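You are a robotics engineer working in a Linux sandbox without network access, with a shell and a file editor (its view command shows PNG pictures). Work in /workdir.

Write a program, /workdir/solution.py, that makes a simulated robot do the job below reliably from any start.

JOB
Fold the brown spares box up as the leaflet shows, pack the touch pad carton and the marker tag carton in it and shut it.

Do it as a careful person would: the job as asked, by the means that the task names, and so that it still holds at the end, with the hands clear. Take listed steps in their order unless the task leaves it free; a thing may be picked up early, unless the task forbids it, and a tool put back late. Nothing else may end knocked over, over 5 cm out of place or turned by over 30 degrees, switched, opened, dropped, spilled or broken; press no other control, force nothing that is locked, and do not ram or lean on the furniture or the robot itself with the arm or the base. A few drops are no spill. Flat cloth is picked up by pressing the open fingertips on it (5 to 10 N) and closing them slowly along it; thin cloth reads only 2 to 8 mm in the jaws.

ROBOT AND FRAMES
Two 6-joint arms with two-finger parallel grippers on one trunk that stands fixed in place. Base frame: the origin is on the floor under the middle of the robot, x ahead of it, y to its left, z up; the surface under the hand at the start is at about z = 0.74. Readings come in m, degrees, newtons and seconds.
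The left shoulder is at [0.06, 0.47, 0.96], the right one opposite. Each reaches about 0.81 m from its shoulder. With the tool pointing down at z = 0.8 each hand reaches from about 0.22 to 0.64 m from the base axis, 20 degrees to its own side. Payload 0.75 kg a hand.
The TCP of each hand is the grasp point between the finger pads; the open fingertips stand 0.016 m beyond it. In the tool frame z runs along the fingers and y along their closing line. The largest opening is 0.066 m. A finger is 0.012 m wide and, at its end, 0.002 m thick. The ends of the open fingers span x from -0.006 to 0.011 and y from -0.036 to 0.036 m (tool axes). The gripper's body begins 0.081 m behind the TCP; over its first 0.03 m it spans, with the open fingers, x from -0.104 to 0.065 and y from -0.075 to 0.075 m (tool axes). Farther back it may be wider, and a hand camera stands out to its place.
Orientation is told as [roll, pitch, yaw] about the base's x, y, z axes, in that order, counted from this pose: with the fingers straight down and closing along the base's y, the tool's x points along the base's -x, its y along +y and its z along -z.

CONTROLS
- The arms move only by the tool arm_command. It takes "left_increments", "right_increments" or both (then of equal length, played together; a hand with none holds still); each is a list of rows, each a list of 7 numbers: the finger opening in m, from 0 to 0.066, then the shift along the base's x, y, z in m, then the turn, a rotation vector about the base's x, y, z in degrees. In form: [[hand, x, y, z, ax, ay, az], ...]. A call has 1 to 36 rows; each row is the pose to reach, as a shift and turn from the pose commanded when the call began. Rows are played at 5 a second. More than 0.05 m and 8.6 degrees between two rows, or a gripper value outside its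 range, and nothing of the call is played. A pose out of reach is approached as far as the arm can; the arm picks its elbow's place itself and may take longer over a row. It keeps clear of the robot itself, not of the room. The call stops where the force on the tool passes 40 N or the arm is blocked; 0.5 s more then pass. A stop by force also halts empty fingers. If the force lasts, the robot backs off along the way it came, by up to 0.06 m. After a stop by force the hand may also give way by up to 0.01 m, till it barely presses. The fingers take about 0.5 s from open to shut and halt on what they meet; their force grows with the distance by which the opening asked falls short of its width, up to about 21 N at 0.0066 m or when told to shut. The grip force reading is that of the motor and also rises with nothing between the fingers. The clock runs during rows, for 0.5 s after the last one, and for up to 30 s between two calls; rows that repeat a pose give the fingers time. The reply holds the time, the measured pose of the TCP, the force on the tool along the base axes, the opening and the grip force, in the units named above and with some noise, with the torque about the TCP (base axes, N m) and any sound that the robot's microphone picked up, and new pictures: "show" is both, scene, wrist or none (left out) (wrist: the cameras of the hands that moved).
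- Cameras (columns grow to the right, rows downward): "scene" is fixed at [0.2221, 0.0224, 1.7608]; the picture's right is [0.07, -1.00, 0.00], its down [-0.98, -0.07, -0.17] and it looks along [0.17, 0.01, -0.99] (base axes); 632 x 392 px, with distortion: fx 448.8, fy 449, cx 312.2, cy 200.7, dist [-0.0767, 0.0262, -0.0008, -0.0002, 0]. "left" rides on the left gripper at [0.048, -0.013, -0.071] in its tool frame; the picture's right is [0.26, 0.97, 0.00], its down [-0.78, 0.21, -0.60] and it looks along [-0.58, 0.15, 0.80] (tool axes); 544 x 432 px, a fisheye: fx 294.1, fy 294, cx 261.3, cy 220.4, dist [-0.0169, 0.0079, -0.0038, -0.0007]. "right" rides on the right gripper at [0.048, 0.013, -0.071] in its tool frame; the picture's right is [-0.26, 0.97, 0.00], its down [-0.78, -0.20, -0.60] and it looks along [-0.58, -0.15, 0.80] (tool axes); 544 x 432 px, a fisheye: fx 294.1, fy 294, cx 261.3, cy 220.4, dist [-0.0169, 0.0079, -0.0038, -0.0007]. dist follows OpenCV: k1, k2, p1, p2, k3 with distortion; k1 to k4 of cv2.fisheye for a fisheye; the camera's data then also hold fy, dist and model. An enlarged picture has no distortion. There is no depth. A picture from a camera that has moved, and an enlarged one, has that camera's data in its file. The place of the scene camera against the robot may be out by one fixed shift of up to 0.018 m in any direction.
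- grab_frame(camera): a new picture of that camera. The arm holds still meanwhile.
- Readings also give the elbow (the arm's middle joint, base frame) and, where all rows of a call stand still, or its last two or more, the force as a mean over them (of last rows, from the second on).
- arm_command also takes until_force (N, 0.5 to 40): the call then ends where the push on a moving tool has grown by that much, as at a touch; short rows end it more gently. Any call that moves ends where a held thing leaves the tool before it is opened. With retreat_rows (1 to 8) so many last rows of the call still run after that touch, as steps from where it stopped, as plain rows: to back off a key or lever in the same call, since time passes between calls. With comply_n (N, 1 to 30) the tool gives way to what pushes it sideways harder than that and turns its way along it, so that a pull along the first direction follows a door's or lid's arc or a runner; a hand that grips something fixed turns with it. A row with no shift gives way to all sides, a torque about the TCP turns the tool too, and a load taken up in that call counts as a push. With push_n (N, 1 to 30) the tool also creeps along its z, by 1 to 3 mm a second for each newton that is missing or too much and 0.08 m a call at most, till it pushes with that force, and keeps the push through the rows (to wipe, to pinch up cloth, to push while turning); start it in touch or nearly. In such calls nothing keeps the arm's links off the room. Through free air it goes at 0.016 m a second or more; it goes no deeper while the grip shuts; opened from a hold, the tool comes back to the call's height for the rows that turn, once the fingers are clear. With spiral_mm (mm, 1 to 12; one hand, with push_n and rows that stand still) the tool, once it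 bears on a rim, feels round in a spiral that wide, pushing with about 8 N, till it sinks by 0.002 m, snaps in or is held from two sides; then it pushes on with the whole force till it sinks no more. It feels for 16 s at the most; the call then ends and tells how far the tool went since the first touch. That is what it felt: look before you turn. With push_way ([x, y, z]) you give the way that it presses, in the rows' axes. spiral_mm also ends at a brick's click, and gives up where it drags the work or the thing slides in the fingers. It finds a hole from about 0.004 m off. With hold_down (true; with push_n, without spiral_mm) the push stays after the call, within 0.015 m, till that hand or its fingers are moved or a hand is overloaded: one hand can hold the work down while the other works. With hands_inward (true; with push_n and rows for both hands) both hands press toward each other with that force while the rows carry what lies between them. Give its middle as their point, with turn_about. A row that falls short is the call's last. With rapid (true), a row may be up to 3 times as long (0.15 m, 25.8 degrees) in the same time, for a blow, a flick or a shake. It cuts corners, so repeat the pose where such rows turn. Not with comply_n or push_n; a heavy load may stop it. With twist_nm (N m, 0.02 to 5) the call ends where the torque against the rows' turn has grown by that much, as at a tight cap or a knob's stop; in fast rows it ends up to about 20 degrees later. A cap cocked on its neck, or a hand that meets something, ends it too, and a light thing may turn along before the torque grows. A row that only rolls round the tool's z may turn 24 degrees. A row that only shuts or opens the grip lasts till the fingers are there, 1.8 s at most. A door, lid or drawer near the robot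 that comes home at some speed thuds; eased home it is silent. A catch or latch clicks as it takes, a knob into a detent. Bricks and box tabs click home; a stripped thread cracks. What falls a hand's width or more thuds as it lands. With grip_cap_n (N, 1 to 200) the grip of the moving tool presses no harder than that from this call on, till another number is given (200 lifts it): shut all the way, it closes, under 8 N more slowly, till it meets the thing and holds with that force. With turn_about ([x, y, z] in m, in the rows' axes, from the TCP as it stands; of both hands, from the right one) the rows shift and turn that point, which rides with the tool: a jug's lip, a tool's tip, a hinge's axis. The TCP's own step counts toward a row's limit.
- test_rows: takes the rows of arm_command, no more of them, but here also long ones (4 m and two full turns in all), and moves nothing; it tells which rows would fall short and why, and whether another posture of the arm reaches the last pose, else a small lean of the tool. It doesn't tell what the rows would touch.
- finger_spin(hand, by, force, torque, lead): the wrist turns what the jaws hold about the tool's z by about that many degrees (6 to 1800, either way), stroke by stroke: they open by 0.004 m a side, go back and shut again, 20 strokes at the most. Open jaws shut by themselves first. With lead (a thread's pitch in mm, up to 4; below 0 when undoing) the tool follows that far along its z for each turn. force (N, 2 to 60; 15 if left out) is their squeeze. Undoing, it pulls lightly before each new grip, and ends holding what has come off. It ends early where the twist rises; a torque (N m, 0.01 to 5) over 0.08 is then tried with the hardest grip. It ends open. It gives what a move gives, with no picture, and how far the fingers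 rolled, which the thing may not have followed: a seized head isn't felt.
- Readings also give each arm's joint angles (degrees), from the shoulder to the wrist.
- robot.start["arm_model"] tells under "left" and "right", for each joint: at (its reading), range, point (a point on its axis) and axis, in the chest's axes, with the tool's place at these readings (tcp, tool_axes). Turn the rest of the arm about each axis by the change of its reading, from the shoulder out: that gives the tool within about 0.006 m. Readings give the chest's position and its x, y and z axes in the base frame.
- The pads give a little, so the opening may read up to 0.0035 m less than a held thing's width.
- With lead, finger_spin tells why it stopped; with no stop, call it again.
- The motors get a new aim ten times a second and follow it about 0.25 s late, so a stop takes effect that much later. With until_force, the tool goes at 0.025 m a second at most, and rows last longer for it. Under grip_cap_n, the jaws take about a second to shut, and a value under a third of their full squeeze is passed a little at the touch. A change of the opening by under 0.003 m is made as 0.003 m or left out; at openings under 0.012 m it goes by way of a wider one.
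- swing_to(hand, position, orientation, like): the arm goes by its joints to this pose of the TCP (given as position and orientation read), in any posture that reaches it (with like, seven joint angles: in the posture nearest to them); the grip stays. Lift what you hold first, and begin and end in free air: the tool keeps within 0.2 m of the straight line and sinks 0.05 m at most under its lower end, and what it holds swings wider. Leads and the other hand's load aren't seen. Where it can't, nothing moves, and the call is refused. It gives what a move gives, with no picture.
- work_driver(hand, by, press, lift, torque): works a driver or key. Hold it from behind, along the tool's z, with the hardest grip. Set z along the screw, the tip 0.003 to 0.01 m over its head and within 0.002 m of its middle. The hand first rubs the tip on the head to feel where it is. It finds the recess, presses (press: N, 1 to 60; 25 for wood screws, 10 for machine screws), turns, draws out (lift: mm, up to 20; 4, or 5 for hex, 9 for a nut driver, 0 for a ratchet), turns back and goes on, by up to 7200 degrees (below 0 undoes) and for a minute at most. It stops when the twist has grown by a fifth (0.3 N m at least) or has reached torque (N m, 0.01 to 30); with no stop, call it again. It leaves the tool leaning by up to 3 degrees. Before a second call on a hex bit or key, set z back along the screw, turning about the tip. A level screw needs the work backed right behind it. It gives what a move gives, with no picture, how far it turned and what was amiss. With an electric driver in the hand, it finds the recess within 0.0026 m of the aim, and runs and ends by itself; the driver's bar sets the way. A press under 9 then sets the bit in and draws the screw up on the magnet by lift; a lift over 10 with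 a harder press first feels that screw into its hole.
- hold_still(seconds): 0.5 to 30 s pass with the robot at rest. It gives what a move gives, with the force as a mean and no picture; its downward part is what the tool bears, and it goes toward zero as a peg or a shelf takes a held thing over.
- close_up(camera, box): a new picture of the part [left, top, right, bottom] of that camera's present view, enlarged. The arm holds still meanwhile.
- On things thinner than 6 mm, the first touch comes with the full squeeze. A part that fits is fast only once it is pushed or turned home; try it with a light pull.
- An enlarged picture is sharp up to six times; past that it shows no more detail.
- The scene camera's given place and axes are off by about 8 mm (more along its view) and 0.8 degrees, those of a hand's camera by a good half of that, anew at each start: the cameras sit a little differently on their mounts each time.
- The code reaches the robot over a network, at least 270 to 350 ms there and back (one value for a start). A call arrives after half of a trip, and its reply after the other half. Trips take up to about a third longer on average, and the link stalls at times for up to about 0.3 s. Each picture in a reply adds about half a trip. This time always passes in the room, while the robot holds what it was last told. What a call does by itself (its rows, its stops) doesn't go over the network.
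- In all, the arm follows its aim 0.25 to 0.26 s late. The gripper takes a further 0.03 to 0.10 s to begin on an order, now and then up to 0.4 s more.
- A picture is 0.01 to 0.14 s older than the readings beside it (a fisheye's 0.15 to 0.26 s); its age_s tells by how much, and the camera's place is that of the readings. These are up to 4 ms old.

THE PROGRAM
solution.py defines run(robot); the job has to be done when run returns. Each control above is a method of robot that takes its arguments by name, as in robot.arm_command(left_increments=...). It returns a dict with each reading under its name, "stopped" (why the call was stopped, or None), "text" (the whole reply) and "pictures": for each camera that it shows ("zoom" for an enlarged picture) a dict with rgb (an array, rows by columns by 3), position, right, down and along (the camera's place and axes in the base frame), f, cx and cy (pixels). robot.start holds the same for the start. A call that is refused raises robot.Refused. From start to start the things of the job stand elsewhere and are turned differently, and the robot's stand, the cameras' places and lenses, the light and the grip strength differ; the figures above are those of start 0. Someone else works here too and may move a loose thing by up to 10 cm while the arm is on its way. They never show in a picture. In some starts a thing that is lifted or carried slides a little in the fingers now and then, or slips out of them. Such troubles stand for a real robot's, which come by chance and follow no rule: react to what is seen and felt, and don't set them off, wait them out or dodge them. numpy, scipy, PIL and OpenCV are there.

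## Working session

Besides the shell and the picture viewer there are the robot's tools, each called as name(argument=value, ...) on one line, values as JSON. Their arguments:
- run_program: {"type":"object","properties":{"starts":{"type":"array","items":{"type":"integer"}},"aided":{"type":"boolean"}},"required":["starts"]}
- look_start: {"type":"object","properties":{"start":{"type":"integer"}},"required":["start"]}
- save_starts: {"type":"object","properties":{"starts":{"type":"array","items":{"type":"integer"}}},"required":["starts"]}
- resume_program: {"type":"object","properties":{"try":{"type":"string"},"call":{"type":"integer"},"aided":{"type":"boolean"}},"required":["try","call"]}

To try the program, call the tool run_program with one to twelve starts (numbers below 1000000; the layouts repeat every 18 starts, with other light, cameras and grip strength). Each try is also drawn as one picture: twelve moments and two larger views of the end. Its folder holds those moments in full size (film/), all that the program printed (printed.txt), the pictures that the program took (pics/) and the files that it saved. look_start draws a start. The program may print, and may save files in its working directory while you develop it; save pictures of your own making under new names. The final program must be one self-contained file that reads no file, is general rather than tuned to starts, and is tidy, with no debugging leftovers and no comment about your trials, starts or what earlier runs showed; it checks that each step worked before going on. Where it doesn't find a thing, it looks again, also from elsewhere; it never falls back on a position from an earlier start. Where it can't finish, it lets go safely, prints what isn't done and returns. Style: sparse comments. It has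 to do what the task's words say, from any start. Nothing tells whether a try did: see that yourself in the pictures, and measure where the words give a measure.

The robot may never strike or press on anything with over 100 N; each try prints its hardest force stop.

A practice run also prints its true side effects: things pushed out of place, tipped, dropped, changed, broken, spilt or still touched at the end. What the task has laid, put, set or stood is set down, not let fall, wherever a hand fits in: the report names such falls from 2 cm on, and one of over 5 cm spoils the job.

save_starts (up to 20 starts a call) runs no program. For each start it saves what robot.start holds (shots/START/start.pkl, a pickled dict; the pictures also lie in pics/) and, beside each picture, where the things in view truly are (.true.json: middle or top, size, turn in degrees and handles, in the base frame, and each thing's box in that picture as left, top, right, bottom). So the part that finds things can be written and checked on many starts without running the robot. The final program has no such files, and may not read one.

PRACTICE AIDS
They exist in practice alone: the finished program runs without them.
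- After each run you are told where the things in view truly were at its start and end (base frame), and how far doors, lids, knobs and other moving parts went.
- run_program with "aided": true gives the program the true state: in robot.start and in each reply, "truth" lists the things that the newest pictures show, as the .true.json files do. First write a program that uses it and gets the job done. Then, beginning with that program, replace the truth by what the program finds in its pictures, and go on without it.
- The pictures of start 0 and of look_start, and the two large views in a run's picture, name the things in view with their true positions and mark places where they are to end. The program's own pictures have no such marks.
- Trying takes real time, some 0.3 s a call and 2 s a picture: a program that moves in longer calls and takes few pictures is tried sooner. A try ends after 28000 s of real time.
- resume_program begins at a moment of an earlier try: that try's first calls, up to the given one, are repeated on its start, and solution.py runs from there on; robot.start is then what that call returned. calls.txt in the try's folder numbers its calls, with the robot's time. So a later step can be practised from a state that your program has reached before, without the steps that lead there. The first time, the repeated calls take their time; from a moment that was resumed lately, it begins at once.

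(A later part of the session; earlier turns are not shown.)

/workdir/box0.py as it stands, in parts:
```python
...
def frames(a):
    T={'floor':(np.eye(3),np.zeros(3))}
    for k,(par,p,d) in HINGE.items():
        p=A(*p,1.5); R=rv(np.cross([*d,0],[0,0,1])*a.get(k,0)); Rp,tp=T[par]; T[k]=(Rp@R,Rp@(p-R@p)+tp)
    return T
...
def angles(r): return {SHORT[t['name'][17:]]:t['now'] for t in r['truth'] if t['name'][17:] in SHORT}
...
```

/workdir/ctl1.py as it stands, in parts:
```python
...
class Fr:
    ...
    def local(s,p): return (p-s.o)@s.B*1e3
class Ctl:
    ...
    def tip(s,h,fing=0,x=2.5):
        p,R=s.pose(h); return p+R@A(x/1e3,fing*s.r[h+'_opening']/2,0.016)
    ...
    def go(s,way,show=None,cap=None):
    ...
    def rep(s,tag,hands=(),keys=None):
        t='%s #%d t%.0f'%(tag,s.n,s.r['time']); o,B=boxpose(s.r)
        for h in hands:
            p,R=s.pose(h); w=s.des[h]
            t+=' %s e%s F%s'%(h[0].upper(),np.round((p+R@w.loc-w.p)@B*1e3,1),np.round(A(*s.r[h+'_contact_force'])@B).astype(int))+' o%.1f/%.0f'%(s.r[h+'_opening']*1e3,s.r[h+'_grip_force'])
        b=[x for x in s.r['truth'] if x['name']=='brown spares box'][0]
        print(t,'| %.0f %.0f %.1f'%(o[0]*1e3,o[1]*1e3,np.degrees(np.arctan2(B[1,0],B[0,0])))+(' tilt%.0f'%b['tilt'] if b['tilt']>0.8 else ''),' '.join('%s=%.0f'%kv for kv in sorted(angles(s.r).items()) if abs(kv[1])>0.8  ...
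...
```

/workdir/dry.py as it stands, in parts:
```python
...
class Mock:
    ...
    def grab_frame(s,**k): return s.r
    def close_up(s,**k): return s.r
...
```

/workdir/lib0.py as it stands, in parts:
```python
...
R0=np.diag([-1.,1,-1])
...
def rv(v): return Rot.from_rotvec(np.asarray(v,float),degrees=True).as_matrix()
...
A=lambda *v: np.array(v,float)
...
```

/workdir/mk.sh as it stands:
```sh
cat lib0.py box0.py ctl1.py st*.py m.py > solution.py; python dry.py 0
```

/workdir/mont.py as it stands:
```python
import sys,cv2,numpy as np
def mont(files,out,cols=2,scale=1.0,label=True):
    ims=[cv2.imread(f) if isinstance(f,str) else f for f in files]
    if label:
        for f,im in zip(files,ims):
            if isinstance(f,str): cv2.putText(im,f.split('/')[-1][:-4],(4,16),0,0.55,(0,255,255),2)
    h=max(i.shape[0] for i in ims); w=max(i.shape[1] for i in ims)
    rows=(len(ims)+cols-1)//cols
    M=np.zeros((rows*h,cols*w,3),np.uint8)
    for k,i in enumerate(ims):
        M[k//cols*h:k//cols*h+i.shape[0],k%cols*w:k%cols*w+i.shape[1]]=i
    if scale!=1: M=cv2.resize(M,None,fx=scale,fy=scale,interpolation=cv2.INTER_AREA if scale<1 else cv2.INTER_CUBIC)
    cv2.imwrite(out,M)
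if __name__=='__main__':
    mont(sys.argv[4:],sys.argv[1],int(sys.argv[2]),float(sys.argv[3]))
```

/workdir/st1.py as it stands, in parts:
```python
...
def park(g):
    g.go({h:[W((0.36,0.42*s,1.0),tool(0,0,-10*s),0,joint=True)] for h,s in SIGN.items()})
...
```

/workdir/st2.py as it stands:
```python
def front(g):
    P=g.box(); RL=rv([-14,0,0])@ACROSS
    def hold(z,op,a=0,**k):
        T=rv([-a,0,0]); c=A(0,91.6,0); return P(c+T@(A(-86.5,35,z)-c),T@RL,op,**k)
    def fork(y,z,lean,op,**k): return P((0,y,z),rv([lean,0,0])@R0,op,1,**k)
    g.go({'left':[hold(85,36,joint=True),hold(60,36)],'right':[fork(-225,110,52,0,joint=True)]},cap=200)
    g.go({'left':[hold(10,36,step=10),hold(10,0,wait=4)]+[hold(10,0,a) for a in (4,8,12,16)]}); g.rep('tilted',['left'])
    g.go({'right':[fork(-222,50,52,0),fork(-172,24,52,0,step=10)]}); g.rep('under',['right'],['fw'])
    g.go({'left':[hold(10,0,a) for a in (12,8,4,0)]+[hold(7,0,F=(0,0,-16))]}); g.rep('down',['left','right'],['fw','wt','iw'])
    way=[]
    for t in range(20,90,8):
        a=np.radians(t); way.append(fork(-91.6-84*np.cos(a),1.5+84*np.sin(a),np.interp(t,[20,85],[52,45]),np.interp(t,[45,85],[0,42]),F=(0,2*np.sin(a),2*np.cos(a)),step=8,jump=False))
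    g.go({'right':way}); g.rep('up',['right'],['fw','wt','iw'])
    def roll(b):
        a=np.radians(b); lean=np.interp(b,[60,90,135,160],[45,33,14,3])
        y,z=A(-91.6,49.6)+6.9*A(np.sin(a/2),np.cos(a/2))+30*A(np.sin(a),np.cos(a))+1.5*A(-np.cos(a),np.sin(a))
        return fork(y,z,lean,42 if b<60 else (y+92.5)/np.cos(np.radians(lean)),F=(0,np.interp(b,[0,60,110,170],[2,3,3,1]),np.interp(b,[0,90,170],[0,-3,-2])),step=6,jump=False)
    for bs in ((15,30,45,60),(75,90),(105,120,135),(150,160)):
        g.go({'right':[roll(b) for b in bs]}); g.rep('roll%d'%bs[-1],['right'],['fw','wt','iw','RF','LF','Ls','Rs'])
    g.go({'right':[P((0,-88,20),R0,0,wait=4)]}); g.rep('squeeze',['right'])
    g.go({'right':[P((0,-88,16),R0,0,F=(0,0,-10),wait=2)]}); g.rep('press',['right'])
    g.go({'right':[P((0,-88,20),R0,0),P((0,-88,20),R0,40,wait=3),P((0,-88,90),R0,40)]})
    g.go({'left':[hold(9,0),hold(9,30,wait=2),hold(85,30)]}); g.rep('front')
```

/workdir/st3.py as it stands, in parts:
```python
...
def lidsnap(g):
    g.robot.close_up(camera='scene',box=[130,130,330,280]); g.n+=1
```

resume_program(try="026_start0", call=76, aided=true)

```text
start 0: the program crashed; ended at 350 s after 28 calls; force stops 0; side effects: flat box inner is still touched; picture: runs/027_start0/film.png
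truly, at the start (base frame, m): brown spares box middle [0.353, 0.09, 0.741], turned 7.0 degrees; touch pad carton middle [0.399, -0.21, 0.749], turned 90.0 degrees; brown spares box inside top [0.353, 0.092, 0.743], turned 7.0 degrees; marker tag carton middle [0.566, -0.256, 0.749], turned 21.0 degrees; tennis ball middle [0.31, -0.326, 0.777], turned -84.0 degrees; brown spares box inner wall middle [0.374, -0.079, 0.741], turned to 0.0 degrees (shut 90.0, open 0.0); brown spares box wall top middle [0.371, -0.052, 0.741], turned to -0.0 degrees (shut 90.0, open 0.0); small black dish middle [0.31, -0.326, 0.75], turned -84.0 degrees; brown spares box front wall middle [0.368, -0.025, 0.741], turned to -0.0 degrees (shut 90.0, open 0.0); brown spares box left front ear middle [0.258, -0.04, 0.741], turned to -0.0 degrees (shut 90.0, open 0.0); brown spares box right front ear middle [0.477, -0.013, 0.741], turned to -0.0 degrees (shut 90.0, open 0.0); brown spares box left side middle [0.243, 0.076, 0.741], turned to 0.0 degrees (shut 90.0, open 0.0); brown spares box left back ear middle [0.229, 0.19, 0.741], turned to 0.0 degrees (shut 90.0, open 0.0); brown spares box back wall middle [0.339, 0.205, 0.741], turned to -0.0 degrees (shut 90.0, open 0.0); brown spares box right side middle [0.463, 0.104, 0.741], turned to 0.0 degrees (shut 90.0, open 0.0); brown spares box right back ear middle [0.448, 0.218, 0.741], turned to 0.0 degrees (shut 90.0, open 0.0)
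truly, at the end (base frame, m): brown spares box middle [0.418, 0.099, 0.742], turned 4.0 degrees; touch pad carton middle [0.399, -0.21, 0.749], turned 90.0 degrees; brown spares box inside top [0.418, 0.101, 0.744], turned 4.0 degrees; marker tag carton middle [0.566, -0.256, 0.749], turned 21.0 degrees; brown spares box inner wall middle [0.428, -0.046, 0.77], turned to 43.3 degrees (shut 90.0, open 0.0); brown spares box wall top middle [0.428, -0.043, 0.744], turned to 45.0 degrees (shut 90.0, open 0.0); brown spares box front wall middle [0.426, -0.017, 0.741], turned to 0.1 degrees (shut 90.0, open 0.0); brown spares box right front ear middle [0.481, 0.014, 0.765], turned to 88.9 degrees (shut 90.0, open 0.0); brown spares box left front ear middle [0.365, 0.004, 0.768], turned to 84.0 degrees (shut 90.0, open 0.0); brown spares box right side middle [0.504, 0.105, 0.766], turned to 90.3 degrees (shut 90.0, open 0.0); brown spares box lid middle [0.402, 0.325, 0.742], turned to -0.1 degrees (shut 90.0, open 0.0); brown spares box left side middle [0.33, 0.093, 0.766], turned to 85.9 degrees (shut 90.0, open 0.0); brown spares box lid flap middle [0.395, 0.43, 0.742], turned to 0.4 degrees (shut 90.0, open 0.0); brown spares box right lid wing middle [0.503, 0.335, 0.742], turned to 0.2 degrees (shut 90.0, open 0.0); brown spares box left lid wing middle [0.302, 0.321, 0.742], turned to 0.2 degrees (shut 90.0, open 0.0); brown spares box back wall middle [0.41, 0.214, 0.743], turned to -0.6 degrees (shut 90.0, open 0.0)
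truly, parts that move: brown spares box inner wall turns from 90 (shut) to 0 (open) degrees: 0 at the start, 0 to 58.6 on the way, 43.3 at the end; brown spares box wall top turns from 90 (shut) to 0 (open) degrees: -0 at the start, -0 to 98.3 on the way, 45 at the end; brown spares box front wall turns from 90 (shut) to 0 (open) degrees: -0 at the start, -0 to 90.6 on the way, 0.1 at the end; brown spares box left front ear turns from 90 (shut) to 0 (open) degrees: -0 at the start, -10.3 to 153.2 on the way, 84 at the end; brown spares box right front ear turns from 90 (shut) to 0 (open) degrees: -0 at the start, -32.9 to 153.3 on the way, 88.9 at the end; brown spares box left side turns from 90 (shut) to 0 (open) degrees: 0 at the start, 0 to 91.2 on the way, 85.9 at the end; brown spares box left back ear turns from 90 (shut) to 0 (open) degrees: 0 at the start, -10.3 to 152.3 on the way, 88.2 at the end; brown spares box back wall turns from 90 (shut) to 0 (open) degrees: -0 at the start, -0.6 to 9.7 on the way, -0.6 at the end
7 | 417 38 2.2 tilt13 
down #6 t286 L e[ 0.7 -0.5  3.4] F[-4  8 21] o2.0/21 R e[-0.2 -1.6 -1.8] F[-6 -3  4] o0.0/17 | 419 35 4.7 tilt2 fw=16 iw=7 wt=8
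up #7 t289 R e[ 0.6 -1.  -0.1] F[-8 -7  4] o40.8/0 | 419 35 4.6 fw=79 iw=6 wt=7
roll60 #8 t292 R e[ 2.4 -3.6  1.5] F[-8 -9  8] o40.8/0 | 419 35 4.7 LF=90 Ls=90 RF=90 Rs=87 fw=91 iw=12 wt=34
roll90 #9 t294 R e[ 2.1 -1.5  2.3] F[-7 -8  6] o43.8/0 | 419 35 4.7 LF=90 Ls=90 RF=92 Rs=87 fw=91 iw=12 wt=64
roll135 #10 t296 R e[2.5 1.9 6.6] F[-10 -10  10] o30.8/3 | 419 35 4.7 LF=90 Ls=90 RF=92 Rs=90 fw=90 iw=16 wt=98
STOPPED stopped in row 3 (right hand): the held thing left the tool; the commanded pose is now the measured one
roll160 #12 t299 R e[3.1 1.6 8.5] F[-10 -11   1] o18.4/6 | 420 35 5.0 LF=90 Ls=90 RF=90 Rs=90 fw=90 iw=52 wt=98
squeeze #13 t301 R e[ 3.2  5.4 11. ] F[-9 -8  2] o15.8/20 | 420 35 4.7 LB=89 LF=90 Ls=90 RB=87 RF=90 Rs=90 fw=90 iw=59 wt=98
press #14 t302 R e[ 3.4  5.5 14.8] F[ 4  3 15] o15.8/21 | 420 35 4.6 LB=89 LF=90 Ls=90 RB=87 RF=90 Rs=90 fw=90 iw=59 wt=98
front #16 t308 | 420 34 3.8 LB=89 LF=89 Ls=86 RB=87 RF=89 Rs=90 fw=52 iw=31 wt=56
tilted #20 t322 R e[ 9.   2.8 15.1] F[12  8 -4] o2.0/21 | 419 98 4.1 tilt1 
down #22 t327 R e[ 7.7  7.6 21.6] F[-8 -8 20] o2.0/21 | 418 98 3.9 
raised #23 t333 L e[ 4.4 -6.6 18. ] F[-6  3  3] o0.0/16 | 418 98 3.9 
upright #24 t338 L e[  0.5 -13.7  20. ] F[-5  4  6] o0.0/16 R e[ 8.   8.  21.5] F[-6 -7 21] o2.0/21 | 418 98 3.9 
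back #26 t348 R e[ 8.2  7.9 21.3] F[-4 -4 20] o2.0/22 | 418 99 4.0 
Traceback (most recent call last):
  File "solution.py", line 221, in run
    main(g)
    ~~~~^^^
  File "solution.py", line 362, in main
    for sx in (1,-1): wing(g,sx)
                      ~~~~^^^^^^
  File "solution.py", line 344, in wing
    g.go({'left':[at(0,370,60,joint=True),at(0,320,60),at(0,276,60,step=10),at(0,276,0,wait=5)]},cap=200); g.rep('pinched',['left'],['bw','lid',key])
    ~~~~^^^^^^^^^^^^^^^^^^^^^^^^^^^^^^^^^^^^^^^^^^^^^^^^^^^^^^^^^^^^^^^^^^^^^^^^^^^^^^^^^^^^^^^^^^^^^^^^^
  File "solution.py", line 177, in go
    assert q is not None and q[1]<69.5,('reach',h,w.p,q)
           ^^^^^^^^^^^^^^^^^^^^^^^^^^^
AssertionError: ('reach', 'left', array([0.5038, 0.4757, 0.7387]), array([-27.1251,  75.6674,  67.6289,  71.4835, 104.169 , -55.4741]))
```

View /workdir/runs/027_start0/film.png

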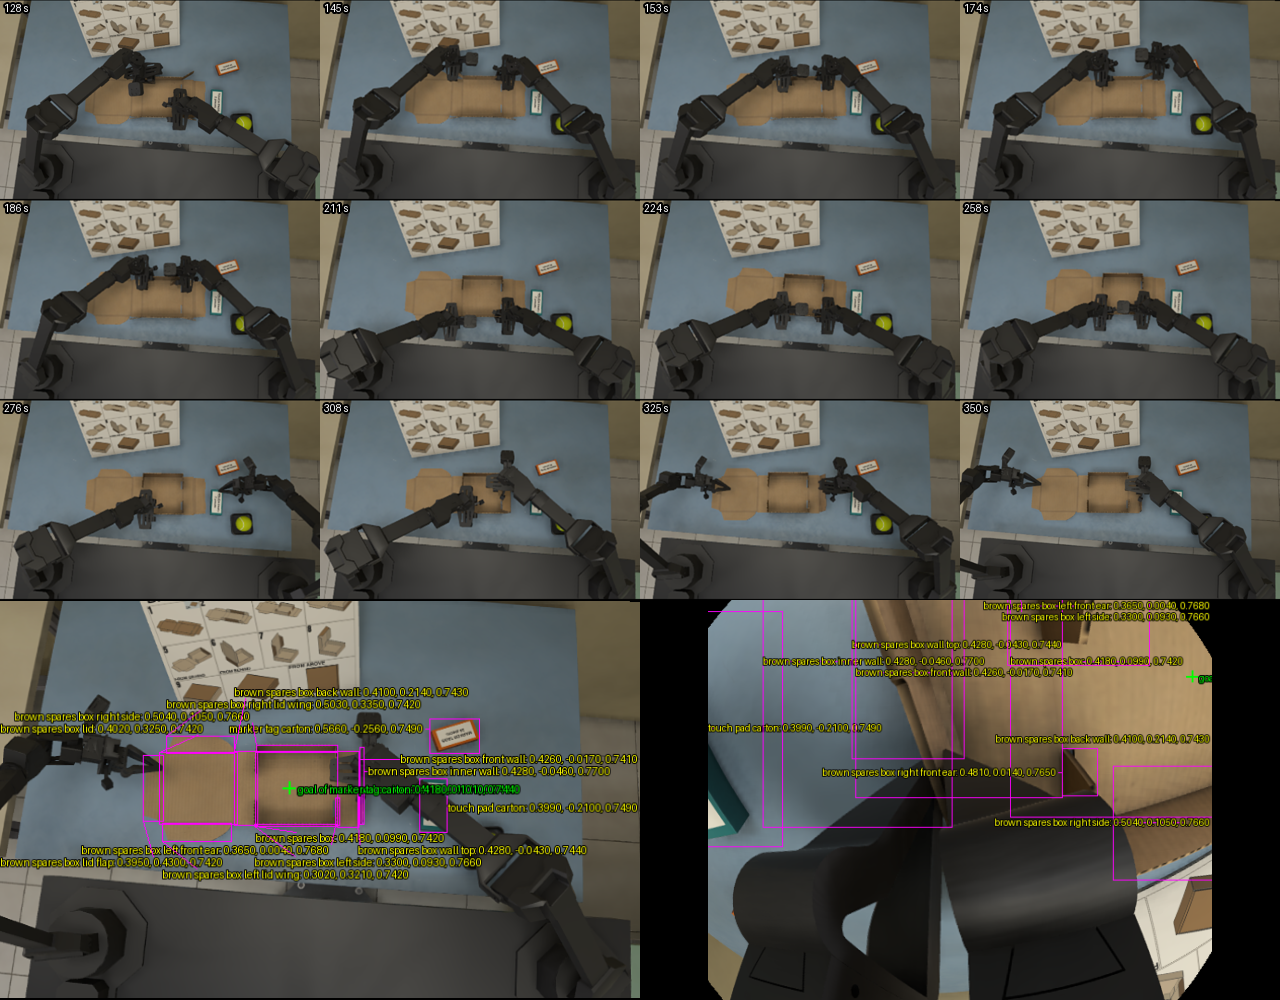

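```bash
cd /workdir && ls runs/027_start0 runs/027_start0/film runs/027_start0/pics; cat runs/027_start0/printed.txt | head -20; tail -32 runs/027_start0/calls.txt | cut -c1-200
```

```text
runs/027_start0:
calls.txt
film
film.png
log.pkl
pics
printed.txt
solution.py

runs/027_start0/film:
00_128s.png
01_145s.png
02_153s.png
03_174s.png
04_186s.png
05_211s.png
06_224s.png
07_258s.png
08_276s.png
09_308s.png
10_325s.png
11_350s.png

runs/027_start0/pics:
131_zoom.json
131_zoom.png
142_zoom.json
142_zoom.png
tilted #4 t281 L e[-0.3 -1.6  0.9] F[ 6 -8 -6] o2.0/21 | 416 38 2.2 tilt13 LB=89 LF=90 Ls=89 RB=87 RF=89 Rs=87 bw=10
under #5 t284 R e[-1.7 -0.9 -0.6] F[-7 -3  5] o0.0/17 | 417 38 2.2 tilt13 
down #6 t286 L e[ 0.7 -0.5  3.4] F[-4  8 21] o2.0/21 R e[-0.2 -1.6 -1.8] F[-6 -3  4] o0.0/17 | 419 35 4.7 tilt2 fw=16 iw=7 wt=8
up #7 t289 R e[ 0.6 -1.  -0.1] F[-8 -7  4] o40.8/0 | 419 35 4.6 fw=79 iw=6 wt=7
roll60 #8 t292 R e[ 2.4 -3.6  1.5] F[-8 -9  8] o40.8/0 | 419 35 4.7 LF=90 Ls=90 RF=90 Rs=87 fw=91 iw=12 wt=34
roll90 #9 t294 R e[ 2.1 -1.5  2.3] F[-7 -8  6] o43.8/0 | 419 35 4.7 LF=90 Ls=90 RF=92 Rs=87 fw=91 iw=12 wt=64
roll135 #10 t296 R e[2.5 1.9 6.6] F[-10 -10  10] o30.8/3 | 419 35 4.7 LF=90 Ls=90 RF=92 Rs=90 fw=90 iw=16 wt=98
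STOPPED stopped in row 3 (right hand): the held thing left the tool; the commanded pose is now the measured one
roll160 #12 t299 R e[3.1 1.6 8.5] F[-10 -11   1] o18.4/6 | 420 35 5.0 LF=90 Ls=90 RF=90 Rs=90 fw=90 iw=52 wt=98
squeeze #13 t301 R e[ 3.2  5.4 11. ] F[-9 -8  2] o15.8/20 | 420 35 4.7 LB=89 LF=90 Ls=90 RB=87 RF=90 Rs=90 fw=90 iw=59 wt=98
press #14 t302 R e[ 3.4  5.5 14.8] F[ 4  3 15] o15.8/21 | 420 35 4.6 LB=89 LF=90 Ls=90 RB=87 RF=90 Rs=90 fw=90 iw=59 wt=98
front #16 t308 | 420 34 3.8 LB=89 LF=89 Ls=86 RB=87 RF=89 Rs=90 fw=52 iw=31 wt=56
tilted #20 t322 R e[ 9.   2.8 15.1] F[12  8 -4] o2.0/21 | 419 98 4.1 tilt1 
down #22 t327 R e[ 7.7  7.6 21.6] F[-8 -8 20] o2.0/21 | 418 98 3.9 
raised #23 t333 L e[ 4.4 -6.6 18. ] F[-6  3  3] o0.0/16 | 418 98 3.9 
upright #24 t338 L e[  0.5 -13.7  20. ] F[-5  4  6] o0.0/16 R e[ 8.   8.  21.5] F[-6 -7 21] o2.0/21 | 418 98 3.9 
back #26 t348 R e[ 8.2  7.9 21.3] F[-4 -4 20] o2.0/22 | 418 99 4.0 
Traceback (most recent call last):
73 257.6 s hold_still
74 261.3 s arm_command
75 264.0 s arm_command
76 268.7 s arm_command
77 269.9 s swing_to
78 271.0 s swing_to
79 276.5 s arm_command
80 280.8 s arm_command
81 283.7 s arm_command
82 285.6 s arm_command
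83 289.4 s arm_command
84 292.1 s arm_command
85 293.8 s arm_command
86 296.1 s arm_command
87 298.1 s arm_command
88 299.2 s arm_command
89 301.0 s arm_command
90 302.5 s arm_command
91 305.3 s arm_command
92 308.0 s arm_command
93 313.1 s arm_command
94 313.4 s close_up
95 317.1 s arm_command
96 321.6 s arm_command
97 324.5 s arm_command
98 327.2 s arm_command
99 333.1 s arm_command
100 337.6 s arm_command
101 343.5 s hold_still
102 347.6 s arm_command
103 348.0 s close_up
104 349.5 s hold_still
```

```bash
cd /workdir && python - <<'E'
s=open('st2.py').read()
i=s.index('    def roll(b):')
s=s[:i]+'''    def roll(b,r=37):
        a=np.radians(b); w=np.radians(np.interp(b,[0,45,76,114],[0,34,64,98])); lean=np.interp(b,[60,90,135,160],[45,33,14,0])
        n=A(np.cos(a),-np.sin(a)); y,z=A(-91.6,49.6)+6.9*A(np.sin(w),np.cos(w))+r*A(np.sin(a),np.cos(a))-1.5*n
        f=np.interp(b,[0,45,110,160],[1.5,3,5,5])
        return fork(y,z,lean,min(max((y+93)/np.cos(np.radians(lean)),46*(b<80)),64),F=(0,max(f*n[0],1),f*n[1]),step=6,jump=False)
    def where(tag):
        a=angles(g.r); R,t=frames(a)['iw']; p=R.T@(P.local(g.tip('right',1))-t)
        g.rep(tag+' r%.0f d%.1f'%(-146.5-p[1],p[2]),['right'],['fw','wt','iw'])
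    for bs in ((15,30,45,60),(75,90),(105,120,135),(145,155)):
        g.go({'right':[roll(b) for b in bs]}); where('roll%d'%bs[-1])
    z=P.local(g.tip('right',1))[2]
    g.go({'right':[P((0,-84,z),R0,0,wait=4)]}); where('squeeze')
    g.go({'right':[P((0,-88,z-2),R0,0,wait=2)]}); where('mid')
    g.go({'right':[P((0,-88,z-2),rv([6,0,0])@R0,0,wait=2)]}); where('shear')
    g.go({'right':[P((0,-88,z-2),rv([-6,0,0])@R0,0,wait=2)]}); where('shear')
    g.go({'right':[P((0,-88,z-3),R0,0,F=(0,0,-10),wait=2)]}); where('press')
    g.go({'right':[P((0,-88,z),R0,0),P((0,-88,z),R0,40,wait=3),P((0,-88,90),R0,40)]})
    g.go({'left':[hold(9,0),hold(9,30,wait=2),hold(85,30)]}); g.rep('front')
'''
s=s.replace("np.interp(t,[45,85],[0,42])","np.interp(t,[45,85],[0,46])").replace("-91.6-84*np.cos(a),1.5+84*np.sin(a)","-91.6-90*np.cos(a),1.5+90*np.sin(a)").replace("fork(-172,24,52","fork(-177,25,52")
open('st2.py','w').write(s)
E
cat > m.py <<'E'
def main(g):
    if 'DRY' in globals(): globals()['boxpose']=lambda r:(A(.416,.033,.74),rv([0,0,3.2])); globals()['angles']=lambda r:dict(bw=52,lid=18)
    front(g); park(g); lidsnap(g)
E
sh mk.sh
```

```text
dry ok 19 calls
```

resume_program(try="026_start0", call=76, aided=true)

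```text
start 0: the program ran to its end; ended at 320 s after 21 calls; force stops 0; side effects: none; picture: runs/028_start0/film.png
truly, at the start (base frame, m): brown spares box middle [0.353, 0.09, 0.741], turned 7.0 degrees; touch pad carton middle [0.399, -0.21, 0.749], turned 90.0 degrees; brown spares box inside top [0.353, 0.092, 0.743], turned 7.0 degrees; marker tag carton middle [0.566, -0.256, 0.749], turned 21.0 degrees; tennis ball middle [0.31, -0.326, 0.777], turned -84.0 degrees; brown spares box inner wall middle [0.374, -0.079, 0.741], turned to 0.0 degrees (shut 90.0, open 0.0); brown spares box wall top middle [0.371, -0.052, 0.741], turned to -0.0 degrees (shut 90.0, open 0.0); small black dish middle [0.31, -0.326, 0.75], turned -84.0 degrees; brown spares box front wall middle [0.368, -0.025, 0.741], turned to -0.0 degrees (shut 90.0, open 0.0); brown spares box left front ear middle [0.258, -0.04, 0.741], turned to -0.0 degrees (shut 90.0, open 0.0); brown spares box right front ear middle [0.477, -0.013, 0.741], turned to -0.0 degrees (shut 90.0, open 0.0); brown spares box left side middle [0.243, 0.076, 0.741], turned to 0.0 degrees (shut 90.0, open 0.0); brown spares box left back ear middle [0.229, 0.19, 0.741], turned to 0.0 degrees (shut 90.0, open 0.0); brown spares box back wall middle [0.339, 0.205, 0.741], turned to -0.0 degrees (shut 90.0, open 0.0); brown spares box right side middle [0.463, 0.104, 0.741], turned to 0.0 degrees (shut 90.0, open 0.0); brown spares box right back ear middle [0.448, 0.218, 0.741], turned to 0.0 degrees (shut 90.0, open 0.0)
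truly, at the end (base frame, m): brown spares box middle [0.42, 0.033, 0.742], turned 4.0 degrees; touch pad carton middle [0.399, -0.21, 0.749], turned 90.0 degrees; brown spares box inside top [0.42, 0.034, 0.743], turned 4.0 degrees; marker tag carton middle [0.566, -0.256, 0.749], turned 21.0 degrees; tennis ball middle [0.31, -0.326, 0.777], turned -84.0 degrees; brown spares box lid flap middle [0.398, 0.364, 0.742], turned to 0.4 degrees (shut 90.0, open 0.0); small black dish middle [0.31, -0.326, 0.75], turned -84.0 degrees; brown spares box lid middle [0.405, 0.259, 0.741], turned to 0.1 degrees (shut 90.0, open 0.0); brown spares box left lid wing middle [0.304, 0.255, 0.742], turned to 0.8 degrees (shut 90.0, open 0.0); brown spares box right lid wing middle [0.505, 0.268, 0.742], turned to 0.2 degrees (shut 90.0, open 0.0); brown spares box back wall middle [0.412, 0.148, 0.742], turned to -0.1 degrees (shut 90.0, open 0.0); brown spares box left back ear middle [0.353, 0.117, 0.767], turned to 88.7 degrees (shut 90.0, open 0.0); brown spares box right back ear middle [0.473, 0.126, 0.766], turned to 87.0 degrees (shut 90.0, open 0.0); brown spares box wall top middle [0.428, -0.088, 0.782], turned to 55.9 degrees (shut 90.0, open 0.0); brown spares box inner wall middle [0.427, -0.069, 0.799], turned to 36.1 degrees (shut 90.0, open 0.0); brown spares box front wall middle [0.427, -0.074, 0.76], turned to 50.3 degrees (shut 90.0, open 0.0)
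truly, parts that move: brown spares box inner wall turns from 90 (shut) to 0 (open) degrees: 0 at the start, 0 to 65.1 on the way, 36.1 at the end; brown spares box wall top turns from 90 (shut) to 0 (open) degrees: -0 at the start, -0 to 97.3 on the way, 55.9 at the end; brown spares box front wall turns from 90 (shut) to 0 (open) degrees: -0 at the start, -0 to 90.6 on the way, 50.3 at the end; brown spares box left front ear turns from 90 (shut) to 0 (open) degrees: -0 at the start, -0 to 90.2 on the way, 88.8 at the end; brown spares box right front ear turns from 90 (shut) to 0 (open) degrees: -0 at the start, -0 to 92.2 on the way, 89.3 at the end; brown spares box left side turns from 90 (shut) to 0 (open) degrees: 0 at the start, 0 to 90.7 on the way, 86 at the end; brown spares box left back ear turns from 90 (shut) to 0 (open) degrees: 0 at the start, 0 to 88.9 on the way, 88.7 at the end; brown spares box back wall turns from 90 (shut) to 0 (open) degrees: -0 at the start, -0.9 to 9.6 on the way, -0.1 at the end
tilted #4 t281 L e[-0.1 -1.3  1. ] F[ 6 -8 -6] o2.0/21 | 416 38 2.2 tilt13 LB=89 LF=90 Ls=89 RB=87 RF=89 Rs=87 bw=10 lid=4
under #5 t284 R e[-1.4 -0.8 -0.6] F[-7 -3  5] o0.0/17 | 417 38 2.3 tilt13 
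down #6 t286 L e[ 0.5 -0.8  3. ] F[-3  5 19] o2.0/21 R e[-0.6 -1.1 -1.6] F[-6 -4  4] o0.0/17 | 418 34 4.2 tilt1 fw=14 iw=6 wt=7
up #7 t290 R e[ 1.3 -1.  -0. ] F[-7 -6  3] o45.2/0 | 419 34 4.5 fw=79 iw=6 wt=7
roll60 r35 d1.9 #8 t293 R e[ 3.2 -3.3  1. ] F[-7 -8  7] o54.0/0 | 419 34 4.5 fw=91 iw=13 wt=40
roll90 r35 d1.1 #9 t295 R e[ 2.1 -1.8  1.1] F[-6 -5  6] o54.2/1 | 419 34 4.6 fw=90 iw=13 wt=73
STOPPED stopped in row 6 (right hand): the held thing left the tool; the commanded pose is now the measured one
roll135 r36 d0.1 #11 t298 R e[1.9 0.4 3.2] F[-4 -5  1] o36.0/2 | 419 34 4.5 fw=89 iw=34 wt=97
roll155 r32 d-1.1 #12 t300 R e[3.8 2.2 9. ] F[-11 -11   3] o26.8/3 | 420 35 4.8 fw=89 iw=48 wt=97
squeeze r20 d-3.8 #13 t302 R e[4.4 1.6 7.9] F[-4 -5  0] o17.8/21 | 421 35 4.6 tilt3 fw=89 iw=63 wt=96
mid r24 d-0.6 #14 t304 R e[3.9 4.4 4.5] F[11 11  0] o17.6/21 | 421 34 4.2 tilt1 fw=89 iw=63 wt=96
shear r20 d-1.6 #15 t305 R e[2.8 4.  8. ] F[12 12 -7] o17.2/19 | 420 33 4.1 tilt2 fw=89 iw=63 wt=96
shear r18 d-2.8 #16 t307 R e[ 4.1  4.1 12.1] F[-13 -14   2] o17.4/20 | 421 34 4.4 tilt3 fw=89 iw=64 wt=96
press r24 d1.0 #17 t309 R e[3.7 2.9 5.4] F[12 12  1] o16.8/18 | 421 33 4.0 tilt1 fw=89 iw=65 wt=95
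front #19 t314 | 420 33 3.9 LB=89 LF=89 Ls=86 RB=87 RF=89 Rs=90 fw=50 iw=36 wt=56
```

```bash
cd /workdir && sed -n 77,100p runs/028_start0/calls.txt | tr '\n' ';'; cp solution.py sol_keep.py; cat > solution.py <<'E'
def run(robot):
    robot.grab_frame(camera='right'); robot.grab_frame(camera='left')
    robot.close_up(camera='scene',box=[250,140,400,250])
    print(robot.start['text'][:1500])
E
```

```text
77 269.9 s swing_to;78 271.0 s swing_to;79 276.5 s arm_command;80 280.8 s arm_command;81 283.6 s arm_command;82 285.6 s arm_command;83 289.8 s arm_command;84 292.9 s arm_command;85 294.6 s arm_command;86 297.3 s arm_command;87 298.3 s arm_command;88 300.2 s arm_command;89 302.1 s arm_command;90 303.6 s arm_command;91 305.2 s arm_command;92 307.1 s arm_command;93 308.8 s arm_command;94 311.6 s arm_command;95 314.3 s arm_command;96 319.4 s arm_command;97 319.7 s close_up;
```

resume_program(try="028_start0", call=89, aided=true)

```text
start 0: the program ran to its end; ended at 304 s after 3 calls; force stops 0; side effects: flat box front is still touched; flat box inner is still touched; flat box left side is still touched; picture: runs/029_start0/film.png
truly, at the start (base frame, m): brown spares box middle [0.353, 0.09, 0.741], turned 7.0 degrees; touch pad carton middle [0.399, -0.21, 0.749], turned 90.0 degrees; brown spares box inside top [0.353, 0.092, 0.743], turned 7.0 degrees; marker tag carton middle [0.566, -0.256, 0.749], turned 21.0 degrees; tennis ball middle [0.31, -0.326, 0.777], turned -84.0 degrees; brown spares box inner wall middle [0.374, -0.079, 0.741], turned to 0.0 degrees (shut 90.0, open 0.0); brown spares box wall top middle [0.371, -0.052, 0.741], turned to -0.0 degrees (shut 90.0, open 0.0); small black dish middle [0.31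, -0.326, 0.75], turned -84.0 degrees; brown spares box front wall middle [0.368, -0.025, 0.741], turned to -0.0 degrees (shut 90.0, open 0.0); brown spares box left front ear middle [0.258, -0.04, 0.741], turned to -0.0 degrees (shut 90.0, open 0.0); brown spares box right front ear middle [0.477, -0.013, 0.741], turned to -0.0 degrees (shut 90.0, open 0.0); brown spares box left side middle [0.243, 0.076, 0.741], turned to 0.0 degrees (shut 90.0, open 0.0); brown spares box left back ear middle [0.229, 0.19, 0.741], turned to 0.0 degrees (shut 90.0, open 0.0); brown spares box back wall middle [0.339, 0.205, 0.741], turned to -0.0 degrees (shut 90.0, open 0.0); brown spares box right side middle [0.463, 0.104, 0.741], turned to 0.0 degrees (shut 90.0, open 0.0); brown spares box right back ear middle [0.448, 0.218, 0.741], turned to 0.0 degrees (shut 90.0, open 0.0)
truly, at the end (base frame, m): brown spares box middle [0.422, 0.034, 0.747], turned 5.0 degrees; touch pad carton middle [0.399, -0.21, 0.749], turned 90.0 degrees; brown spares box inside top [0.421, 0.036, 0.749], turned 5.0 degrees; marker tag carton middle [0.566, -0.256, 0.749], turned 21.0 degrees; brown spares box wall top middle [0.427, -0.053, 0.798], turned to 96.1 degrees (shut 90.0, open 0.0); brown spares box inner wall middle [0.427, -0.042, 0.775], turned to 63.0 degrees (shut 90.0, open 0.0); brown spares box front wall middle [0.428, -0.057, 0.775], turned to 88.7 degrees (shut 90.0, open 0.0); brown spares box left side middle [0.335, 0.028, 0.769], turned to 90.2 degrees (shut 90.0, open 0.0); brown spares box left back ear middle [0.354, 0.118, 0.766], turned to 88.7 degrees (shut 90.0, open 0.0); brown spares box left front ear middle [0.371, -0.058, 0.773], turned to 89.5 degrees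 (shut 90.0, open 0.0); brown spares box back wall middle [0.412, 0.15, 0.744], turned to 2.4 degrees (shut 90.0, open 0.0); brown spares box right side middle [0.507, 0.042, 0.774], turned to 90.0 degrees (shut 90.0, open 0.0); brown spares box right back ear middle [0.473, 0.129, 0.77], turned to 87.0 degrees (shut 90.0, open 0.0); brown spares box left lid wing middle [0.302, 0.254, 0.742], turned to 0.6 degrees (shut 90.0, open 0.0); brown spares box lid middle [0.403, 0.26, 0.745], turned to -0.0 degrees (shut 90.0, open 0.0); brown spares box right lid wing middle [0.503, 0.271, 0.748], turned to 0.2 degrees (shut 90.0, open 0.0)
truly, parts that move: brown spares box inner wall turns from 90 (shut) to 0 (open) degrees: 0 at the start, 0 to 63 on the way, 63 at the end; brown spares box wall top turns from 90 (shut) to 0 (open) degrees: -0 at the start, -0 to 97.3 on the way, 96.1 at the end; brown spares box front wall turns from 90 (shut) to 0 (open) degrees: -0 at the start, -0 to 90.6 on the way, 88.7 at the end; brown spares box left front ear turns from 90 (shut) to 0 (open) degrees: -0 at the start, -0 to 90.2 on the way, 89.5 at the end; brown spares box right front ear turns from 90 (shut) to 0 (open) degrees: -0 at the start, -0 to 92.2 on the way, 89.5 at the end; brown spares box left side turns from 90 (shut) to 0 (open) degrees: 0 at the start, 0 to 90.7 on the way, 90.2 at the end; brown spares box left back ear turns from 90 (shut) to 0 (open) degrees: 0 at the start, 0 to 88.9 on the way, 88.7 at the end; brown spares box back wall turns from 90 (shut) to 0 (open) degrees: -0 at the start, -0 to 9.6 on the way, 2.4 at the end
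time: 302.1
left_position: [0.3297, 0.0654, 0.7685]
left_orientation: [0.4, 15.0, 95.2]
left_contact_force: [-0.1, 0.5, 3.4]
left_mean force: [-0.93, 1.21, 4.26]
left_moment: [0.08, 0.01, 0.03]
left_opening: 0.002
left_grip_force: 20.8
left_joint angles: [52.9, 36.0, 0.0, 97.5, 14.6, 34.7, 136.9]
left_elbow: [0.1948, 0.291, 1.1679]
right_position: [0.4275, -0.0494, 0.7905]
right_orientation: [1.1, 0.4, 1.7]
right_contact_force: [-3.1, -4.3, 1.2]
right_mean force: [-10.7, -13.06, -1.01]
right_moment: [0.07, 0.32, 0.0]
right_opening: 0.0178
right_grip_force: 20.5
right_joint angles: [48.5, 52.8, 0.0, 57.5, 1.2, 69.2, 46.3]
right_elbow: [0.2421, -0.2638, 1.0939]
right joints allow a turn about the tool's z of: [120.0, -220.0]
chest position: [0.0002, -0.0001, 0.9601]
chest axes: [[1.0, 0.0, 0.0], [0.0, 1.0, 0.0], [0.0, 0.0, 1.0]]
```

```bash
cd /workdir && ls runs/029_start0/pics; rm -f v/a.png; python mont.py v/a.png 2 1.0 runs/029_start0/pics/*.png
```

```text
128_right.json
128_right.png
129_left.json
129_left.png
130_zoom.json
130_zoom.png
```

View /workdir/v/a.png

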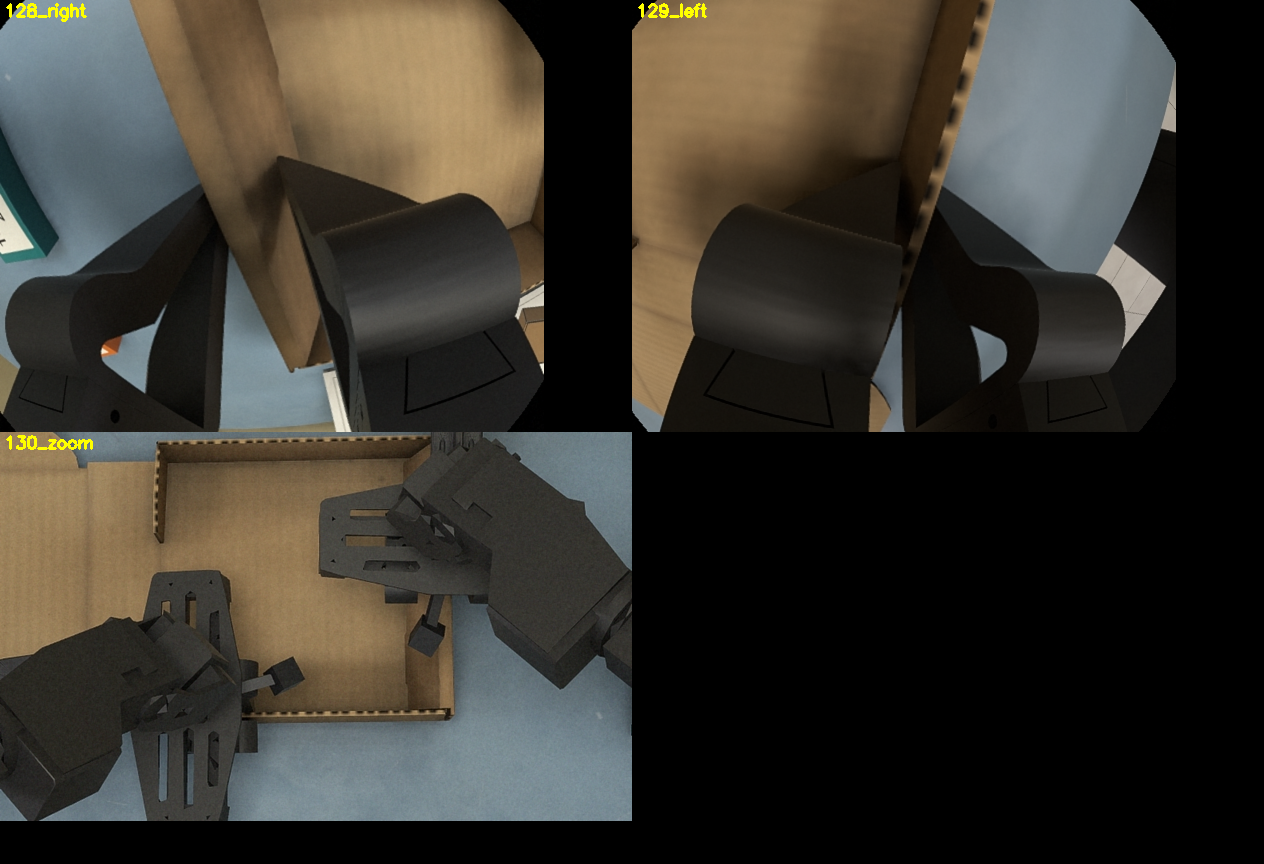

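```bash
cd /workdir && python - <<'E'
s=open('st2.py').read()
i=s.index('    for bs in ((15,30')
s=s[:i]+'''    for bs in ((15,30,45,60),(75,90),(105,120,130)):
        g.go({'right':[roll(b) for b in bs]}); where('roll%d'%bs[-1])
    g.go({'right':[P((0,-72.5,14),rv([5,0,0])@R0,41,F=(0,1,-6),step=4,jump=False),P((0,-73,3),R0,40,F=(0,0,-10),step=4,jump=False,wait=1)]}); where('down')
    g.go({'right':[P((0,-83,3),R0,20,F=(0,0,-4),step=2,jump=False),P((0,-84,3),R0,0,F=(0,0,-3),wait=4)]}); where('squeeze')
    g.go({'right':[P((0,-88,3),R0,0,wait=2)]}); where('mid')
    g.go({'right':[P((0,-88,6),R0,0,wait=2)]}); where('lift')
    g.go({'right':[P((0,-88,3),R0,0,F=(0,0,-10),wait=2)]}); where('press')
    g.go({'right':[P((0,-88,5),R0,0),P((0,-88,5),R0,40,wait=3),P((0,-88,90),R0,40)]})
    g.go({'left':[hold(9,0),hold(9,30,wait=2),hold(85,30)]}); g.rep('front')
'''
s=s.replace("def roll(b,r=37)","def roll(b,r=39)").replace("np.interp(b,[60,90,135,160],[45,33,14,0])","np.interp(b,[60,90,130],[45,33,13])")
open('st2.py','w').write(s)
E
sh mk.sh
```

```text
dry ok 18 calls
```

resume_program(try="026_start0", call=76, aided=true)

```text
start 0: the program ran to its end; ended at 319 s after 19 calls; force stops 0; side effects: none; picture: runs/030_start0/film.png
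truly, at the start (base frame, m): brown spares box middle [0.353, 0.09, 0.741], turned 7.0 degrees; touch pad carton middle [0.399, -0.21, 0.749], turned 90.0 degrees; brown spares box inside top [0.353, 0.092, 0.743], turned 7.0 degrees; marker tag carton middle [0.566, -0.256, 0.749], turned 21.0 degrees; tennis ball middle [0.31, -0.326, 0.777], turned -84.0 degrees; brown spares box inner wall middle [0.374, -0.079, 0.741], turned to 0.0 degrees (shut 90.0, open 0.0); brown spares box wall top middle [0.371, -0.052, 0.741], turned to -0.0 degrees (shut 90.0, open 0.0); small black dish middle [0.31, -0.326, 0.75], turned -84.0 degrees; brown spares box front wall middle [0.368, -0.025, 0.741], turned to -0.0 degrees (shut 90.0, open 0.0); brown spares box left front ear middle [0.258, -0.04, 0.741], turned to -0.0 degrees (shut 90.0, open 0.0); brown spares box right front ear middle [0.477, -0.013, 0.741], turned to -0.0 degrees (shut 90.0, open 0.0); brown spares box left side middle [0.243, 0.076, 0.741], turned to 0.0 degrees (shut 90.0, open 0.0); brown spares box left back ear middle [0.229, 0.19, 0.741], turned to 0.0 degrees (shut 90.0, open 0.0); brown spares box back wall middle [0.339, 0.205, 0.741], turned to -0.0 degrees (shut 90.0, open 0.0); brown spares box right side middle [0.463, 0.104, 0.741], turned to 0.0 degrees (shut 90.0, open 0.0); brown spares box right back ear middle [0.448, 0.218, 0.741], turned to 0.0 degrees (shut 90.0, open 0.0)
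truly, at the end (base frame, m): brown spares box middle [0.417, 0.029, 0.741], turned 3.0 degrees; touch pad carton middle [0.399, -0.21, 0.749], turned 90.0 degrees; brown spares box inside top [0.417, 0.031, 0.743], turned 3.0 degrees; marker tag carton middle [0.566, -0.256, 0.749], turned 21.0 degrees; tennis ball middle [0.31, -0.326, 0.777], turned -84.0 degrees; brown spares box lid flap middle [0.401, 0.361, 0.742], turned to 0.4 degrees (shut 90.0, open 0.0); small black dish middle [0.31, -0.326, 0.75], turned -84.0 degrees; brown spares box lid middle [0.407, 0.255, 0.742], turned to -0.1 degrees (shut 90.0, open 0.0); brown spares box left lid wing middle [0.306, 0.253, 0.742], turned to 1.1 degrees (shut 90.0, open 0.0); brown spares box right lid wing middle [0.507, 0.263, 0.742], turned to 0.2 degrees (shut 90.0, open 0.0); brown spares box back wall middle [0.412, 0.145, 0.742], turned to 0.1 degrees (shut 90.0, open 0.0); brown spares box left back ear middle [0.352, 0.115, 0.767], turned to 88.7 degrees (shut 90.0, open 0.0); brown spares box right back ear middle [0.472, 0.121, 0.765], turned to 87.0 degrees (shut 90.0, open 0.0); brown spares box inner wall middle [0.422, -0.079, 0.805], turned to 21.9 degrees (shut 90.0, open 0.0); brown spares box wall top middle [0.423, -0.092, 0.782], turned to 50.8 degrees (shut 90.0, open 0.0); brown spares box front wall middle [0.422, -0.078, 0.76], turned to 50.3 degrees (shut 90.0, open 0.0)
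truly, parts that move: brown spares box inner wall turns from 90 (shut) to 0 (open) degrees: 0 at the start, 0 to 46.3 on the way, 21.9 at the end; brown spares box wall top turns from 90 (shut) to 0 (open) degrees: -0 at the start, -0 to 97.7 on the way, 50.8 at the end; brown spares box front wall turns from 90 (shut) to 0 (open) degrees: -0 at the start, -0 to 90.6 on the way, 50.3 at the end; brown spares box left front ear turns from 90 (shut) to 0 (open) degrees: -0 at the start, -0 to 90.4 on the way, 89.2 at the end; brown spares box right front ear turns from 90 (shut) to 0 (open) degrees: -0 at the start, -0 to 92.2 on the way, 89.2 at the end; brown spares box left side turns from 90 (shut) to 0 (open) degrees: 0 at the start, 0 to 90.7 on the way, 86 at the end; brown spares box left back ear turns from 90 (shut) to 0 (open) degrees: 0 at the start, 0 to 88.9 on the way, 88.7 at the end; brown spares box back wall turns from 90 (shut) to 0 (open) degrees: -0 at the start, -0 to 9.6 on the way, 0.1 at the end
tilted #4 t281 L e[-0.1 -1.3  1. ] F[ 6 -8 -6] o2.0/21 | 416 38 2.2 tilt13 LB=89 LF=90 Ls=89 RB=87 RF=89 Rs=87 bw=10 lid=4
under #5 t284 R e[-1.4 -0.8 -0.6] F[-7 -3  5] o0.0/17 | 417 38 2.3 tilt13 
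down #6 t286 L e[ 0.5 -0.8  3. ] F[-3  5 19] o2.0/21 R e[-0.6 -1.1 -1.6] F[-6 -4  4] o0.0/17 | 418 34 4.2 tilt1 fw=14 iw=6 wt=7
up #7 t290 R e[ 0.9 -0.4  0.1] F[-8 -6  4] o44.2/0 | 419 34 4.5 fw=79 iw=6 wt=7
roll60 r38 d2.0 #8 t293 R e[ 2.8 -2.2  1.7] F[-7 -7  7] o56.4/0 | 419 34 4.6 fw=91 iw=13 wt=40
roll90 r38 d1.1 #9 t295 R e[ 2.  -0.8  0.2] F[-8 -5  5] o56.6/1 | 419 34 4.6 fw=90 iw=13 wt=75
roll130 r39 d0.4 #10 t297 R e[1.3 0.9 2.2] F[-9 -8  6] o40.6/1 | 419 34 4.6 fw=89 iw=28 wt=98
down r57 d14.4 #11 t300 R e[-3.7  1.  -0.9] F[-11 -11  10] o40.8/4 | 419 34 4.4 fw=88 iw=36 wt=96
squeeze r55 d15.8 #12 t303 R e[-6.7  9.2 -0.9] F[14 18 -6] o39.6/19 | 418 31 3.3 fw=88 iw=40 wt=93
mid r53 d16.4 #13 t304 R e[-8.6 11.  -0.2] F[13 20 -8] o39.4/18 | 417 29 2.5 tilt1 fw=88 iw=42 wt=92
lift r52 d16.5 #14 t306 R e[-9.4  9.8 -2.6] F[  3   8 -11] o39.2/18 | 416 28 2.3 tilt1 fw=87 iw=44 wt=91
press r53 d17.6 #15 t308 R e[-9.7  9.1 -1.2] F[-12  -7   7] o38.6/21 | 417 28 2.1 fw=87 iw=46 wt=90
front #17 t313 | 417 29 2.7 LB=89 LF=89 Ls=86 Lw=1 RB=87 RF=89 Rs=90 fw=50 iw=22 wt=51
```

```bash
cd /workdir && python - <<'E'
s=open('st2.py').read()
i=s.index('    for bs in ((15,30')
s=s[:i]+'''    for bs in ((15,30,45,60),(75,90),(105,120,130)):
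        g.go({'right':[roll(b) for b in bs]}); where('roll%d'%bs[-1])
    mid=lambda op,z,**k:P((0,-92.5+op/2,z),R0,op,**k)
    g.go({'right':[mid(33,16,F=(0,0,-8),step=3,jump=False),mid(28,11,F=(0,0,-12),step=3,jump=False,wait=1)]}); where('steep')
    g.go({'right':[mid(28,3,F=(0,0,-16),step=3,jump=False,wait=2)]}); where('down')
    g.go({'right':[mid(28,3,F=(0,0,-5)),P((0,-84,3),R0,0,F=(0,0,-3),wait=4,step=3)]}); where('squeeze')
    g.go({'right':[P((0,-88,3),R0,0,wait=2)]}); where('mid')
    g.go({'right':[P((0,-88,3),R0,0,F=(0,0,-10),wait=2)]}); where('press')
    g.go({'right':[P((0,-88,5),R0,0),P((0,-88,5),R0,40,wait=3),P((0,-88,90),R0,40)]})
    g.go({'left':[hold(9,0),hold(9,30,wait=2),hold(85,30)]}); g.rep('front')
'''
open('st2.py','w').write(s)
E
sh mk.sh
```

```text
dry ok 18 calls
```

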